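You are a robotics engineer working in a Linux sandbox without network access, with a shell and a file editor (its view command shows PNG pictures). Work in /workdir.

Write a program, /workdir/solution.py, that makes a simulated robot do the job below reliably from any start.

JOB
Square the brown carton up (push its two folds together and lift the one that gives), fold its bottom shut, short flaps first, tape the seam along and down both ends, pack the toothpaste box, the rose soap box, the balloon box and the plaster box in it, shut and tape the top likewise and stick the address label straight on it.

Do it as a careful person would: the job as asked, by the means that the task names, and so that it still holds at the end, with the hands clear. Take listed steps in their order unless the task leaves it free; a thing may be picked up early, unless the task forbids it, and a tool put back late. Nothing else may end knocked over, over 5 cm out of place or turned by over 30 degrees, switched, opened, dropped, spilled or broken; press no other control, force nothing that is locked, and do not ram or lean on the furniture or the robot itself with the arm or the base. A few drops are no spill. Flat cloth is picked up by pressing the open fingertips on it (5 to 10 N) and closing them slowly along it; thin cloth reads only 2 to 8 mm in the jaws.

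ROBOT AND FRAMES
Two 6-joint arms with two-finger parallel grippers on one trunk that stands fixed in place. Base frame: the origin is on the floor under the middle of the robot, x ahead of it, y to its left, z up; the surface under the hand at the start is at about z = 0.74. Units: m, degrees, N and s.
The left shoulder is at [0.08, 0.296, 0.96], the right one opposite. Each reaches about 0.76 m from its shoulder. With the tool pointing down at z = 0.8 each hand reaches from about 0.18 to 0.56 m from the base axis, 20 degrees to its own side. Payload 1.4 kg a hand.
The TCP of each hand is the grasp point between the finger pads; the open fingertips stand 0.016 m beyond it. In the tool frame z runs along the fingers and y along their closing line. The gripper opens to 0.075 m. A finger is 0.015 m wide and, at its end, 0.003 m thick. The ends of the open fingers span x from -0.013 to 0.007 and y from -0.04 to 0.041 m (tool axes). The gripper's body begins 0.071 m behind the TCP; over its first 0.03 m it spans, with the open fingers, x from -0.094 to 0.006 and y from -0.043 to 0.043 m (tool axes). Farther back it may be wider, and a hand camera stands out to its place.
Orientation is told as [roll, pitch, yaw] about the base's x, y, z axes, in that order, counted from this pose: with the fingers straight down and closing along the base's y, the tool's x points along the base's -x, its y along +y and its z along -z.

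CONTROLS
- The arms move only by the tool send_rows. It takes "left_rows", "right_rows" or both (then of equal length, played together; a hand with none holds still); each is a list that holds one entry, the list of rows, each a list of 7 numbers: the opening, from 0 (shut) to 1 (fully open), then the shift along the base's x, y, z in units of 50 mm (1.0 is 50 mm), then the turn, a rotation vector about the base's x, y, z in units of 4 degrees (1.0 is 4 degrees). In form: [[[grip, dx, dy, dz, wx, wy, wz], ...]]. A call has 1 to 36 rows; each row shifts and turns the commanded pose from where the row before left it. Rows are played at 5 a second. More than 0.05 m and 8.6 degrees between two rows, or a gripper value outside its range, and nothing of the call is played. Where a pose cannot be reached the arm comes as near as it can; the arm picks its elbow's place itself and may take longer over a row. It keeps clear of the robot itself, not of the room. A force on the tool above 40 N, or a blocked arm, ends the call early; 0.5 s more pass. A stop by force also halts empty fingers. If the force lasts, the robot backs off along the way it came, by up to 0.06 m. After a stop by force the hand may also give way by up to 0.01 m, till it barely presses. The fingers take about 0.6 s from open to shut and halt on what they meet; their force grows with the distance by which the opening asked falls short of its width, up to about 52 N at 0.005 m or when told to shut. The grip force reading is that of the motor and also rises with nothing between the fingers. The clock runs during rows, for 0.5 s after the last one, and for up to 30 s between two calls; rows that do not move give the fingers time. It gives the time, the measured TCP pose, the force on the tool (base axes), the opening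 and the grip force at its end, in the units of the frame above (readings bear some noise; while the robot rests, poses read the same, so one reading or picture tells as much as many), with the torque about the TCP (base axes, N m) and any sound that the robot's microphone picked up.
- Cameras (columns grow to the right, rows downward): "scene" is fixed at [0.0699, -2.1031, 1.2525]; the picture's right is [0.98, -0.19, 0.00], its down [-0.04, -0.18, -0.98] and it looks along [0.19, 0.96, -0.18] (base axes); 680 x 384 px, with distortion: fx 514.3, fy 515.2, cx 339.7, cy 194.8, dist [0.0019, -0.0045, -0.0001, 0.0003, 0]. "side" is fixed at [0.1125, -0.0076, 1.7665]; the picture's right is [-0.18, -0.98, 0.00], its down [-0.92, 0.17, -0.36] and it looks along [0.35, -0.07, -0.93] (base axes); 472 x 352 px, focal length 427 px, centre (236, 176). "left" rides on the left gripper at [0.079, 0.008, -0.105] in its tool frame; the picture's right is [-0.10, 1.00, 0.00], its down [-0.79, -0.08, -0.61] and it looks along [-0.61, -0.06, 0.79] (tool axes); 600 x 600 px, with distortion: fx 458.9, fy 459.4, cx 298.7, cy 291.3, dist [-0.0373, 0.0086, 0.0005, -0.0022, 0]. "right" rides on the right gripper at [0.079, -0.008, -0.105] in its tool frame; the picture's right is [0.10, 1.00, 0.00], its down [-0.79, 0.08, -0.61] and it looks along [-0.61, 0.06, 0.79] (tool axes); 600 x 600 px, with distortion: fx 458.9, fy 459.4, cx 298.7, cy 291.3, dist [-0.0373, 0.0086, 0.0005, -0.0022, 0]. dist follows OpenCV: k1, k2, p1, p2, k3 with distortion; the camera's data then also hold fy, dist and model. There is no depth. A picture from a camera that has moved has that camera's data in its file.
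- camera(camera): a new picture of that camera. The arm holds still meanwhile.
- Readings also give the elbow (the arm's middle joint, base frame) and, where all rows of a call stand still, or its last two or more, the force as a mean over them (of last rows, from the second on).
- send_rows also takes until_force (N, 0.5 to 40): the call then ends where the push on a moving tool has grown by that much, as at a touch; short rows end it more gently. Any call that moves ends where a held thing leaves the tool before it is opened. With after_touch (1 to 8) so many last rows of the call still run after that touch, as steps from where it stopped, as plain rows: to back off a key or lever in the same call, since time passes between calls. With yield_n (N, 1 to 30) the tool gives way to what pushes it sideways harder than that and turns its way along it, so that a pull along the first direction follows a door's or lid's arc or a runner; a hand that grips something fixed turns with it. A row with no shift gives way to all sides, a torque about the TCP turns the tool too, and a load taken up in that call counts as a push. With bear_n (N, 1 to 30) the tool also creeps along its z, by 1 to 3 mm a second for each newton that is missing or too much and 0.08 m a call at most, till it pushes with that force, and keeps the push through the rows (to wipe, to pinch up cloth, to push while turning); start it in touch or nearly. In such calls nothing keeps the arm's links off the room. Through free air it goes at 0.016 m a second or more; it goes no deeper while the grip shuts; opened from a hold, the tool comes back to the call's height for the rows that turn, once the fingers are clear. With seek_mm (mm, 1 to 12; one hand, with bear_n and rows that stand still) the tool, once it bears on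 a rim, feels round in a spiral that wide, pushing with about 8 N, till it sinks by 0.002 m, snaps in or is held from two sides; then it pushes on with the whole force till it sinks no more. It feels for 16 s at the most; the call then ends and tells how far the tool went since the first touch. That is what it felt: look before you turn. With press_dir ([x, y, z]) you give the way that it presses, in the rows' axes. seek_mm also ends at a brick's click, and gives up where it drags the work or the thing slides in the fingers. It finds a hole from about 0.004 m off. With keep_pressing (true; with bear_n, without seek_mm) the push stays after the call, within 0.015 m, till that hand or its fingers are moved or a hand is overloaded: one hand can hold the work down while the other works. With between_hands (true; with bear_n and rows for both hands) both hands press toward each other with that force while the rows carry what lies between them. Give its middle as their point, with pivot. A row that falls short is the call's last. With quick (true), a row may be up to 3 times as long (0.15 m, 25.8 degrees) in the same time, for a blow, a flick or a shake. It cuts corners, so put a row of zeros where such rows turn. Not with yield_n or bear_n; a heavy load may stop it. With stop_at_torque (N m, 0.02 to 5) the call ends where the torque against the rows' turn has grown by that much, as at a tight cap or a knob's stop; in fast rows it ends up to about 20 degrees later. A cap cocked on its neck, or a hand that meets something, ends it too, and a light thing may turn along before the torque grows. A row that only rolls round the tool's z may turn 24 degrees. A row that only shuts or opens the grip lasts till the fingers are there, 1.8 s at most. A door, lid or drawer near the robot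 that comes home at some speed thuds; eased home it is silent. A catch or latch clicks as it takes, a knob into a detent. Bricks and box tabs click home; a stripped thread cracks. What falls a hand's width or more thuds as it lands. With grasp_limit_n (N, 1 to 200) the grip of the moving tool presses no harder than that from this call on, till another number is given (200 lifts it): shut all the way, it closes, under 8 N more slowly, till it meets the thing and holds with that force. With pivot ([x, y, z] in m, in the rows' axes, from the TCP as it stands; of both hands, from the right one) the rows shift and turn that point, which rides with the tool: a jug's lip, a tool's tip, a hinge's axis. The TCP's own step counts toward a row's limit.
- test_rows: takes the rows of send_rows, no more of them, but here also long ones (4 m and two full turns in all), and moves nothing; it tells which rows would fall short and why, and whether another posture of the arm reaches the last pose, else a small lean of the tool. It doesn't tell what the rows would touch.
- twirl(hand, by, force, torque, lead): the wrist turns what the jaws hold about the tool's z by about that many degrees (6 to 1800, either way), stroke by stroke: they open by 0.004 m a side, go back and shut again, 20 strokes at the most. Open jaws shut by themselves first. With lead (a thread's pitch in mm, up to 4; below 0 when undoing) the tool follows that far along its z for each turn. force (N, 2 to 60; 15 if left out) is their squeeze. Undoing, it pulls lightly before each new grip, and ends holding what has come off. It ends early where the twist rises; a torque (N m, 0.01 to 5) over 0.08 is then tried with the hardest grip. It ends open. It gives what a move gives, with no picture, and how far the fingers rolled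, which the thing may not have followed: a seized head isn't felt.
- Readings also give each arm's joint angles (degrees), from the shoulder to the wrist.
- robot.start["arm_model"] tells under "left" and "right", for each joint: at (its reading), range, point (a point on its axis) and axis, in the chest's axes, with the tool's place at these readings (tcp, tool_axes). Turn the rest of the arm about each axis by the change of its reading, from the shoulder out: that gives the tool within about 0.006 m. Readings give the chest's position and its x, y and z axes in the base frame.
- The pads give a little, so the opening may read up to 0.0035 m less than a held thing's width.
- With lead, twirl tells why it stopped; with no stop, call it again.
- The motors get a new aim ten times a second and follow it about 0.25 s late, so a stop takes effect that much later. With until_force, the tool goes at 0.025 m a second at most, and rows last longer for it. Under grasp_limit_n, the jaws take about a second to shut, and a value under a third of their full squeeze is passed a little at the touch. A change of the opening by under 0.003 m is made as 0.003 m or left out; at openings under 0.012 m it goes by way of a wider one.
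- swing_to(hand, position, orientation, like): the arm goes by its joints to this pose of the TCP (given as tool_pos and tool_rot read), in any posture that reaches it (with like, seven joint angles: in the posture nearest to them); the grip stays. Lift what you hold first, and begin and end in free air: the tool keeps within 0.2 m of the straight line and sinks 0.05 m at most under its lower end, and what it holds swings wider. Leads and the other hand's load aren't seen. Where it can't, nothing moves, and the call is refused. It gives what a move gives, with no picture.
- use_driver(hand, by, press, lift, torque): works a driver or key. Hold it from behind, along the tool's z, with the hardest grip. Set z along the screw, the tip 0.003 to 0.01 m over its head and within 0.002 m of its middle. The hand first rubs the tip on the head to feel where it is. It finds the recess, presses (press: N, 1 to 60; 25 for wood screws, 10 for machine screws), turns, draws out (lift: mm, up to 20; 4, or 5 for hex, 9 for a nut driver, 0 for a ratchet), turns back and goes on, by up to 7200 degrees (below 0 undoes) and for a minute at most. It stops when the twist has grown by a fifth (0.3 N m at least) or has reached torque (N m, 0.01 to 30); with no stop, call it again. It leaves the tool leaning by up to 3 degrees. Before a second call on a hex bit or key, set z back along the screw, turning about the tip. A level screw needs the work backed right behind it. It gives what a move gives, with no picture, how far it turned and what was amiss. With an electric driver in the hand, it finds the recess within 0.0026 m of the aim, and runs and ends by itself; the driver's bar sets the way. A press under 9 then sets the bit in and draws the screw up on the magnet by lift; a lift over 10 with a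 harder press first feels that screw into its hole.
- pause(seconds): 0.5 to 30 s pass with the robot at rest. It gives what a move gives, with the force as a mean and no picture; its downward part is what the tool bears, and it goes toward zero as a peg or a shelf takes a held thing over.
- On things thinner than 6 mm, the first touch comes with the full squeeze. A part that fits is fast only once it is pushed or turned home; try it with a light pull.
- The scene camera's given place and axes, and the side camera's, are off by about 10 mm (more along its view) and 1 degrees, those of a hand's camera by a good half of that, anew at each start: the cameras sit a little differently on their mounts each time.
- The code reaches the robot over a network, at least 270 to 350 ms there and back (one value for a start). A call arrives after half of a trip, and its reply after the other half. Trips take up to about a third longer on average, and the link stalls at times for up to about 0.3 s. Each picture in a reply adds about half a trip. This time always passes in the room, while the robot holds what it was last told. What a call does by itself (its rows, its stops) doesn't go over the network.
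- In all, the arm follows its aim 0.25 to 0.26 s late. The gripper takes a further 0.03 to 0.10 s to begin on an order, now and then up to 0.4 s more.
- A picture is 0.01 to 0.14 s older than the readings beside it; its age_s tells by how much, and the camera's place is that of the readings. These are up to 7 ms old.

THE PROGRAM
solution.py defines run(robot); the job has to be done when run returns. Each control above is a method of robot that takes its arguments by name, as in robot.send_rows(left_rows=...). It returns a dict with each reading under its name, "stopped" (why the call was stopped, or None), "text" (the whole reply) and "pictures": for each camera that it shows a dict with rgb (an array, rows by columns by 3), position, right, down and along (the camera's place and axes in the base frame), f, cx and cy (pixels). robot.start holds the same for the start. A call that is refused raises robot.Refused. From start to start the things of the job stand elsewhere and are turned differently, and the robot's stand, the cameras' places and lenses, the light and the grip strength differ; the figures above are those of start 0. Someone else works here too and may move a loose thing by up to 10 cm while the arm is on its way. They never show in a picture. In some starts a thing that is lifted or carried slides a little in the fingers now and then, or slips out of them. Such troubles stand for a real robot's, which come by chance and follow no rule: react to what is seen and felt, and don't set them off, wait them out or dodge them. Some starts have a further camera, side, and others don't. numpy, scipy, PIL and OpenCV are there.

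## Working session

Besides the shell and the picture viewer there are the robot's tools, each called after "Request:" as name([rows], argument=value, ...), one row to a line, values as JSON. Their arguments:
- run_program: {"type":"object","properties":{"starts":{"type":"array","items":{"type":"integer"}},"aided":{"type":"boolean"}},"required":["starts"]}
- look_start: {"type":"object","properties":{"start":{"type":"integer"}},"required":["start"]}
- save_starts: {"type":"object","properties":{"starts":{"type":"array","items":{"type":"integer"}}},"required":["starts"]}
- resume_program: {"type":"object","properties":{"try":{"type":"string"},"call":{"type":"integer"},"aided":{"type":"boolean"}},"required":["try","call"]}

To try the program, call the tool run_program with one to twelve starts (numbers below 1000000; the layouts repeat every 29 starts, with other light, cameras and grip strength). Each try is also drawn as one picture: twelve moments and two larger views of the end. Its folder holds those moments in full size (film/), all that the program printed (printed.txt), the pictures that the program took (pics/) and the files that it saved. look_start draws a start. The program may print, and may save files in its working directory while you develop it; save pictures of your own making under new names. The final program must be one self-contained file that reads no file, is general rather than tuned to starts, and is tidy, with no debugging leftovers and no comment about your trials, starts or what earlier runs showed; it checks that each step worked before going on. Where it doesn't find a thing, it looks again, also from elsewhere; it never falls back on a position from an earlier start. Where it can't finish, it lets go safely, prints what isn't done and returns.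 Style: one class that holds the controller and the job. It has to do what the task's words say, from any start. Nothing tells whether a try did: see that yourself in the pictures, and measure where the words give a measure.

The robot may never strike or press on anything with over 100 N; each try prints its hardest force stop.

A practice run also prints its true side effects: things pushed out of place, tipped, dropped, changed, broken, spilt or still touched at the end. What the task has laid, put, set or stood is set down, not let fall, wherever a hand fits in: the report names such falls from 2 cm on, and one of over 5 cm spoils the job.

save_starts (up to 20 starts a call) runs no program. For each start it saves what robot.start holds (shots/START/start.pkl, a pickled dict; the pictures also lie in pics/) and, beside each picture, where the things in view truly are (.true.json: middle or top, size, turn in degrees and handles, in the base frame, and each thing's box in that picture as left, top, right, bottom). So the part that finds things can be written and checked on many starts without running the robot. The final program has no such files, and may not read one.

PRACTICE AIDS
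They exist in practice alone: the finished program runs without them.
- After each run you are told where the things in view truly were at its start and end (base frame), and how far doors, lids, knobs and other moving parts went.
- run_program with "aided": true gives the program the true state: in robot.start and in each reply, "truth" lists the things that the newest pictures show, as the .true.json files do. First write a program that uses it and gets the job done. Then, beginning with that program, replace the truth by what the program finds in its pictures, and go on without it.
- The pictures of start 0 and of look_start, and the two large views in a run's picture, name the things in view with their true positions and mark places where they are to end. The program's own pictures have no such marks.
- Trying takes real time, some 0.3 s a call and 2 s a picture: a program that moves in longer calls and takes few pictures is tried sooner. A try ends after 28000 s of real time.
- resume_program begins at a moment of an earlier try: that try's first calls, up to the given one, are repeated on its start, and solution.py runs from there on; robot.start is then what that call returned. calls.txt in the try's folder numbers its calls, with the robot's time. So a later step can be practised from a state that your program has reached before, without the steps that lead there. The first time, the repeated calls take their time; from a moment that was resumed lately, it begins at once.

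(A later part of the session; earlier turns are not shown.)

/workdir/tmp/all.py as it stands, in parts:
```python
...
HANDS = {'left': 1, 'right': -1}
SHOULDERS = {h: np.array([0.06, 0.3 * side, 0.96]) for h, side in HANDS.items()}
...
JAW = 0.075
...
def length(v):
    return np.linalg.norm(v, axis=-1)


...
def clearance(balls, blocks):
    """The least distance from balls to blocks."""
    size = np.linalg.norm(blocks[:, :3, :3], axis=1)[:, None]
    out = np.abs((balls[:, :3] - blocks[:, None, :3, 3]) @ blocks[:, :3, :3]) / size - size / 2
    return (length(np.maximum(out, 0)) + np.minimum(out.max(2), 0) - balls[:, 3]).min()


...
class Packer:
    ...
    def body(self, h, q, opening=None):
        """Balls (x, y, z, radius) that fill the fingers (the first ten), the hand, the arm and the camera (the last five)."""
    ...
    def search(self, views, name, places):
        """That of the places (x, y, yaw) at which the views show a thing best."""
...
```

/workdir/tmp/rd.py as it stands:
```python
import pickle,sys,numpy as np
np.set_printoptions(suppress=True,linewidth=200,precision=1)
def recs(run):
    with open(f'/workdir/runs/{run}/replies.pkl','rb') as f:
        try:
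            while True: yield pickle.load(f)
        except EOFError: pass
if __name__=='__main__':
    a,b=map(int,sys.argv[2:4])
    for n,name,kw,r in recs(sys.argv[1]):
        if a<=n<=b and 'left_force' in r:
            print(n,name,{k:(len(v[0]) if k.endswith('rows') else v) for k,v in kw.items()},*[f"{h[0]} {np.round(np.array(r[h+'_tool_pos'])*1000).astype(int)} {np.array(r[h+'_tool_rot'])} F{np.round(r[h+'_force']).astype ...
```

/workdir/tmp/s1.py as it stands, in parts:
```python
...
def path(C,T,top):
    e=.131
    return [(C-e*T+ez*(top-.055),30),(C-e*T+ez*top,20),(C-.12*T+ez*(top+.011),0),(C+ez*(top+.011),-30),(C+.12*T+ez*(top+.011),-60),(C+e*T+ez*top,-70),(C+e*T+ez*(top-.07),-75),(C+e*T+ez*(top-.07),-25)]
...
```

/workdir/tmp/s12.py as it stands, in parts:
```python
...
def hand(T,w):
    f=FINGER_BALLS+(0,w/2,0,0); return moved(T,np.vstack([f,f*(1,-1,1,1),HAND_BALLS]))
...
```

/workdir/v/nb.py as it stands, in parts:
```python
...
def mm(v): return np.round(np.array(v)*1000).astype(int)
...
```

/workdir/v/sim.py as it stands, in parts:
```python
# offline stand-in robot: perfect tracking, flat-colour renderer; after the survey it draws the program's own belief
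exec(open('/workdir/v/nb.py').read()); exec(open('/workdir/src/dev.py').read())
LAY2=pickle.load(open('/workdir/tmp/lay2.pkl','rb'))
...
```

```bash
cd /workdir && cut -c1-170 runs/015_start3/printed.txt | grep -v "^ *$" | tail -32; tail -22 runs/015_start3/calls.txt | tr '\n' ';'; sed -n 33,42p dev/st.py | cut -c1-200; grep -h "" runs/022_start22/printed.txt | tail -8 | cut -c1-170; sed -n 104,114p runs/067_start3/calls.txt | tr '\n' ';'
```

```text
   T C inside:[0.406, 0.039, 0.864] y-90.0 tNone | C right wall:2.2
25.6 th72 l at [0.4321 0.1271 0.7556] [-20 -13   5] err [-1.7  9.3 -0.7] F [-1.2, 3.9, 2.2] w 0.0
25.6 th72 r at [ 0.4343 -0.1954  0.9042] [ -5 -15   2] err [ -2.4 -18.2   1.9] F [-2.8, -5.6, 7.5] w 0.0
   T C inside:[0.406, 0.001, 0.829] y-90.0 tNone | C right wall:66.0
27.8  l at [0.4327 0.1253 0.7801] [-18 -13   5] err [-3.5 14.7 -7.9] F [-0.4, 4.8, -1.5] w 0.0
   T C inside:[0.406, -0.008, 0.84] y-90.0 tNone | C right wall:71.6
29.9 th75 l at [0.4332 0.0811 0.7829] [-19 -14   5] err [-3.2 18.3 -5.3] F [-1.4, 8.1, 0.7] w 0.0
29.9 th75 r at [ 0.4371 -0.235   0.9059] [ -5 -15   1] err [  1.1 -12.7   1.3] F [1.4, -2.7, 5.9] w 0.0
   T C inside:[0.408, -0.053, 0.842] y-90.0 tNone | C right wall:73.5
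31.9 th85 l at [0.4319 0.0384 0.7777] [-29 -13   7] err [-4.1 16.9 -9.8] F [-2.0, 5.9, -1.0] w 0.0
31.9 th85 r at [ 0.4394 -0.2542  0.9138] [ -6 -16   2] err [  3.5 -10.9   4.1] F [1.3, -3.1, 5.1] w 0.0
   T C inside:[0.408, -0.096, 0.84] y-89.0 tNone | C right wall:81.7
33.5 th95 l at [0.435  0.0068 0.7813] [-40 -12   9] err [-0.6  7.4 -5. ] F [0.5, 2.2, -1.4] w 0.0
33.5 th95 r at [ 0.4376 -0.2477  0.9115] [-14 -15   4] err [ 1.1 -4.7  2.2] F [-0.9, -2.5, 1.3] w 0.0
   T C inside:[0.409, -0.132, 0.843] y-90.0 tNone | C right wall:98.3
35.4 th108 l at [0.4347 0.0037 0.7796] [-48 -10  11] err [-0.6  4.7 -4.9] F [-0.1, -0.3, -1.6] w 0.0
35.4 th108 r at [ 0.4373 -0.2184  0.9046] [-28 -14   7] err [ 0.3 -4.   3.7] F [-0.4, -1.9, 1.1] w 0.0
   T C inside:[0.408, -0.137, 0.843] y-90.0 tNone | C right wall:112.0
38.4  l at [0.4355 0.1607 0.903 ] [-21 -14   5] err [-0.4  0.4 -1.5] F [0.7, 0.3, -1.0] w 0.0
   T C inside:[0.407, -0.121, 0.828] y-90.0 tNone | C right wall:103.7
40.1 th120 r at [ 0.4351 -0.1863  0.891 ] [-28 -13   7] err [-0.5 -1.9  1.2] F [-0.9, -2.4, 0.8] w 0.0
   T C inside:[0.406, -0.118, 0.828] y-91.0 tNone | C right wall:115.7
42.1 th135 r at [ 0.4343 -0.1493  0.8673] [-28 -13   7] err [-1.3 -3.3  1.7] F [-1.7, -2.6, 0.5] w 0.0
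   T C inside:[0.406, -0.114, 0.828] y-91.0 tNone | C right wall:130.1
43.7 th145 r at [ 0.4335 -0.1411  0.855 ] [-32 -12   9] err [ -2.1 -16.4  10.1] F [-1.1, -4.1, 7.0] w 0.0
   T C inside:[0.406, -0.114, 0.828] y-91.0 tNone | C right wall:135.0
45.4 th154 r at [ 0.4343 -0.1415  0.8542] [-38 -11  12] err [ -1.3 -31.7  31.4] F [-0.6, -2.5, 29.5] w 0.0
   T C inside:[0.406, -0.114, 0.828] y-91.0 tNone | C right wall:135.0
51.7  r at [ 0.4334 -0.3041  0.9078] [ -4 -15   1] err [-2.5  0.4 -0.6] F [1.7, -0.5, -0.3] w 0.0
   T C inside:[0.405, -0.111, 0.828] y-91.0 tNone | C right wall:88.2
53.2  r at [ 0.4342 -0.3049  0.9848] [  0 -15   0] err [-1.7  0.1 -0.7] F [-0.6, 0.9, -0.4] w 0.0
   T C inside:[0.405, -0.111, 0.828] y-91.0 tNone | C right wall:88.2
9 15.9 s send_rows;10 17.2 s send_rows;11 18.6 s send_rows;12 20.0 s send_rows;13 21.9 s send_rows;14 23.7 s send_rows;15 25.6 s send_rows;16 27.8 s send_rows;17 29.9 s send_rows;18 31.9 s send_rows;19 33.5 s send_rows;20 35.4 s send_rows;21 35.8 s camera;22 38.4 s send_rows;23 40.1 s send_rows;24 42.1 s send_rows;25 43.7 s send_rows;26 45.4 s send_rows;27 45.7 s camera;28 51.7 s send_rows;29 53.2 s send_rows;30 53.5 s camera;    c.go(right=[fold(th,sh,0) for th in (120,100,80)],v=0.01); c.tr('right wall','inside')
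    c.go(right=tip('right',P(-0.3,-0.01,0.23),RR(0))); c.pic('side'); c.tr('right wall','inside')
SG={'left':1,'right':-1}
def squeeze(h,C,u,th,be,gap,F=0,lift=0):
    """hand pose with the open tips on the end wall; C = point between the hands"""
    f=np.cross(u,ez); t=np.radians(th); b=np.radians(be); e=f*np.cos(t)-ez*np.sin(t); out=u*SG[h]
    z=e*np.cos(b)-out*np.sin(b); R=frame(z,x=-e*np.sin(b)-out*np.cos(b)); p=C+out*(.1235+gap)+.005*R[:,0]*-1
    return (*loaded(h,p-0.016*z,R,-out*F+ez*lift,p),.72)
def both(f): return {h:f(h) for h in SG}
def turn(c,C0,u0,C1,u1,far,low,off=(.02,.025),F=13):
   STOP stopped in row 9 (left hand): the force on the tool changed by as much as was asked; the commanded pose now lies on the row's line, as far along as th
   STOP stopped in row 7 (right hand): the force on the tool changed by as much as was asked; the commanded pose now lies on the row's line, as far along as t
-0.003612917737921939 0.004052812796758176
   T C right wall:75.8
0.000 |l tip-wall [  6. -10.  40.] F [ 1.  1. -1.] |r tip-wall [-40.  -8. -43.] F [ 1. -1. -2.] [-0.97, -0.26, 0.01] 53.0
104 250.2 s send_rows;105 254.0 s send_rows;106 254.3 s camera;107 257.7 s send_rows;108 260.0 s send_rows;109 264.3 s send_rows;110 266.6 s send_rows;111 270.1 s send_rows;112 270.4 s camera;113 276.4 s send_rows;114 277.9 s send_rows;
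```

```bash
cd /workdir && python3 tmp/rd.py 067_start3 122 131 | cut -c1-30,85-230; python3 tmp/rd.py 067_start26 115 120 | cut -c1-30,85-230; cat dev/e12.py | cut -c1-250; python3 - <<'EOF'
import sys; sys.path.insert(0,'/workdir/tmp')
from rd import *
for n,name,kw,r in recs('067_start3'):
    if n==128: print(np.round(np.cumsum(np.array(kw['right_rows'][0])[:,1:4]*50,0)).astype(int)[::3].tolist()); print(r['text'][:600])
EOF
```

```text
123 send_rows {'left_rows': 1075 r [ 363 -346  991] [-65.2  62.6 164.7] F[-1  0  0] w75 
124 send_rows {'right_rows': 3 r [ 245 -277  892] [ 17.8  -7.9 -19.3] F[2 0 2] w75 
125 send_rows {'right_rows': 1 r [ 248 -164  883] [ 18.  -17.6  17.6] F[ 0 -1  1] w75 
126 send_rows {'right_rows': 4r [ 297 -163  871] [ 19.2 -20.7  19. ] F[-2 -1  1] w75 
127 send_rows {'right_rows': 2  23.1] F[0 0 0] w75 r [ 298 -162  872] [ 19.4 -20.9  19.2] F[1 0 0] w0 
128 send_rows {'right_rows': 3 r [ 306  -68 1008] [35.5 15.  17.3] F[-1  0  0] w0 
130 send_rows {'right_rows': 2r [ 307  -67 1008] [36.  15.2 17.4] F[2 0 0] w38 
131 send_rows {'right_rows': 1 r [ 546 -113 1017] [ -9.6 -34.8  89.4] F[ 3  0 -1] w38 
116 send_rows {'left_rows': 10r [ 318 -236 1040] [-32.4  11.2  71.9] F[-1  0 -1] w75 
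117 send_rows {'right_rows': 1 r [ 297 -191  917] [-61.8  -5.8 106.3] F[-1  1  1] w75 
118 send_rows {'right_rows': 4r [ 349 -190  903] [-65.1  -6.5 108.1] F[-2  0  0] w75 
119 send_rows {'right_rows': 2  25.1] F[ 0  0 -1] w75 r [ 356 -189  917] [-68.8  -6.5 108. ] F[0 0 2] w6 
120 send_rows {'right_rows': 275 r [ 298 -190  916] [-62.   -5.8 106.8] F[ 2  0 -1] w75 
def tipup(c,E0,yaw0,E1,yaw1,L,psi=30,th0=20,grip=15):
    def hand(E,yaw,ph,th,d=.06):
        u=level(yaw); f=np.cross(u,Z)
        a=f*cos(ph)-Z*sin(ph); n=Z*cos(ph)+f*sin(ph); e=f*cos(th)-Z*sin(th)
        return aimed(E-L*a+.174*n-d*e,e*cos(psi)+u*sin(psi),y=-np.cross(e,u))
    T=hand(E0,yaw0,0,th0); T[:3,3]=hand(E0,yaw0,0,0)[:3,3]; back=pose(-.05*np.cross(level(yaw0),Z)+.01*Z)@T
    c.swing(right=(pose(.08*Z)@back,1)); c.move(right=[back,T],speed=.015); print(c.at('right'),mm(T[:3,3]))
    c.set_jaws('right',0,grasp_limit_n=grip); c.pic('side'); print('pinch',c.at('right'),c.brief('flap','wall'))
    def at(ph):
        k=np.clip((ph-5)/45,0,1); return hand(E0+(E1-E0)*k,yaw0+(yaw1-yaw0)*k,ph,min(85,max(th0,ph+20)))
    for a in ((5,10,20,30),(40,50),(60,70),(80,90)):
        c.move(right=[at(ph) for ph in a],speed=.015,spin=5); c.pic('side'); print(a[-1],c.at('right'),c.truth['brown carton right wall']['axis'],c.brief('flap','right wall'))
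    c.set_jaws('right',.5); c.move(right=at(90)@pose(-.07*Z)); c.pic('side'); print(c.brief('carton'))
def run(robot):
    c=Dev(robot); C,u=c.walls(); C[2]=.74
    tipup(c,C+.135*np.cross(u,Z),bearing(u),np.array([.42-.088,-.05,.74]),90,.186)
[[6, 0, 11], [15, 7, 42], [5, 26, 74], [-2, 47, 103], [-6, 74, 130], [7, 95, 139], [46, 95, 139], [84, 96, 133], [121, 96, 123], [156, 96, 106], [189, 96, 85]]
clock: 316.9
left_tool_pos: [0.3232, 0.4209, 1.0649]
left_tool_rot: [1.3, -45.1, 23.1]
left_force: [0.0, 0.3, 0.0]
left_wrist_torque: [-0.02, -0.05, 0.01]
left_gripper_width: 0.0748
left_finger_force: 0.0
left_joint angles: [-24.3, -25.3, 0.0, 113.7, 46.5, 90.5, -0.9]
left_elbow: [-0.0251, 0.2622, 1.199]
right_tool_pos: [0.306, -0.0676, 1.0085]
right_tool_rot: [35.5, 15.0, 17.3]
right_force: [-1.4, -0.5, 0.0]
right_wrist_torque: [-0.01, -0.02, 0.03]
right_gripper_width: 0.0
right_finger_force: 0.0
right_joint angles: [25.1, 28.3, 0.0, 73.6, 87.5, 52.8, 9.5]
right_elbow: [0.1909, -0.2379, 1.192
```

```bash
cd /workdir && cat > tmp/g3.py <<'EOF'
exec(open('/workdir/v/nb.py').read()); sys.path.insert(0,'/workdir/tmp'); from rd import recs; import re
c=Packer(FakeRobot)
def rep(h,q,op):
    B=c.body(h,q,op); hand=np.r_[0:23,34:39]; up=np.vstack([B[30:34],[*SHOULDERS[h],.05],[*SHOULDERS[h]-.05*Z,.05]])
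    D=length(B[hand,None,:3]-up[:,:3])-B[hand,3:]-up[:,3]; i,j=np.unravel_index(D.argmin(),D.shape)
    cl=[clearance(B[k:k+1],np.array(c.furniture)) for k in range(len(B))]
    return f'q{np.round(q).astype(int)} self {D.min()*1000:.0f} ({hand[i]},{j}) furn {min(cl)*1000:.0f} ({np.argmin(cl)}) {mm(B[np.argmin(cl)])}'
for run in sorted(glob.glob('/workdir/runs/06*/replies.pkl')):
    for n,name,kw,r in recs(run.split('/')[-2]):
        for h in HANDS:
            m=re.search(h+' hand out of reach.*',r.get('text',''))
            if m: print(run[14:25],n,m.group()[52:170],rep(h,np.delete(r[h+'_joint angles'],2),r[h+'_gripper_width']/JAW))
EOF
python3 tmp/g3.py; grep -rh "meet the robot" runs/0[0-5]*/printed.txt | cut -c1-200 | head
```

```text
067_start3/ 124 m can: row 21 (row 21: the arm would meet the robot's body; short by 0.009 m and 7.0 degrees) q[-10 -18 141  46  74  10] self 14 (38,4) furn 77 (5) [ 244 -333  908   19]
067_start3/ 128 m can: row 17 (row 17: joint 4 at its end (1 is at the shoulder); short by 0.012 m and 2.0 degrees) q[25 28 74 88 53 10] self 79 (38,3) furn 74 (30) [ 101 -281 1006   42]
067_start3/ 162 m can: row 15 (row 15: the arm would meet the robot's body; short by 0.007 m and 2.0 degrees) q[ 59 -36 138  82 129 -85] self 16 (8,4) furn 70 (30) [  54 -310 1002   42]
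```

```bash
cd /workdir && wc -l src/*.py && ls dev v tmp | head -120
```

```text
  107 src/dev.py
  197 src/p0.py
  146 src/p1.py
  274 src/p2.py
  238 src/p3.py
  168 src/p4.py
  178 src/p5.py
  148 src/p6.py
   83 src/p7.py
  100 src/p8.py
    4 src/run.py
 1643 total
dev:
cam.py
e1.py
e10.py
e11.py
e12.py
e13.py
e14.py
e15.py
e16.py
e17.py
e18.py
e19.py
e2.py
e20.py
e21.py
e22.py
e23.py
e24.py
e25.py
e26.py
e27.py
e28.py
e29.py
e3.py
e30.py
e31.py
e32.py
e33.py
e34.py
e35.py
e36.py
e4.py
e5.py
e6.py
e7.py
e8.py
e9.py
f1.py
f2.py
f3.py
flip.py
g.py
kin.py
lab.py
lib.py
off.py
pack.py
q2.py
st.py
st2.py
st3.py
st4.py
t.py
tape.py

tmp:
a
a.png
all.py
b
b.png
cal.py
cal0.py
col.py
ed.py
fit_062_start0.pkl
fit_062_start3.pkl
fit_062_start8.pkl
g.py
g1.py
g2.py
g3.py
j0.txt
j1.txt
lay2.pkl
layouts.pkl
m.png
m28.png
m3.png
m5.png
m_left.png
m_right.png
o.py
q064.pkl
q_062_start0.pkl
q_062_start3.pkl
q_062_start8.pkl
r1.py
r2.py
r3.py
r4.py
r5.py
r6.py
r7.py
r8.py
r9.py
rd.py
ref064.pkl
s1.py
s10.py
s11.py
s12.py
s13.py
s2.py
s3.py
s4.py
s5.py
s6.py
s7.py
s8.py
s9.py
st.py
tab.py
v1.py

v:
base.py
design.py
job.py
```

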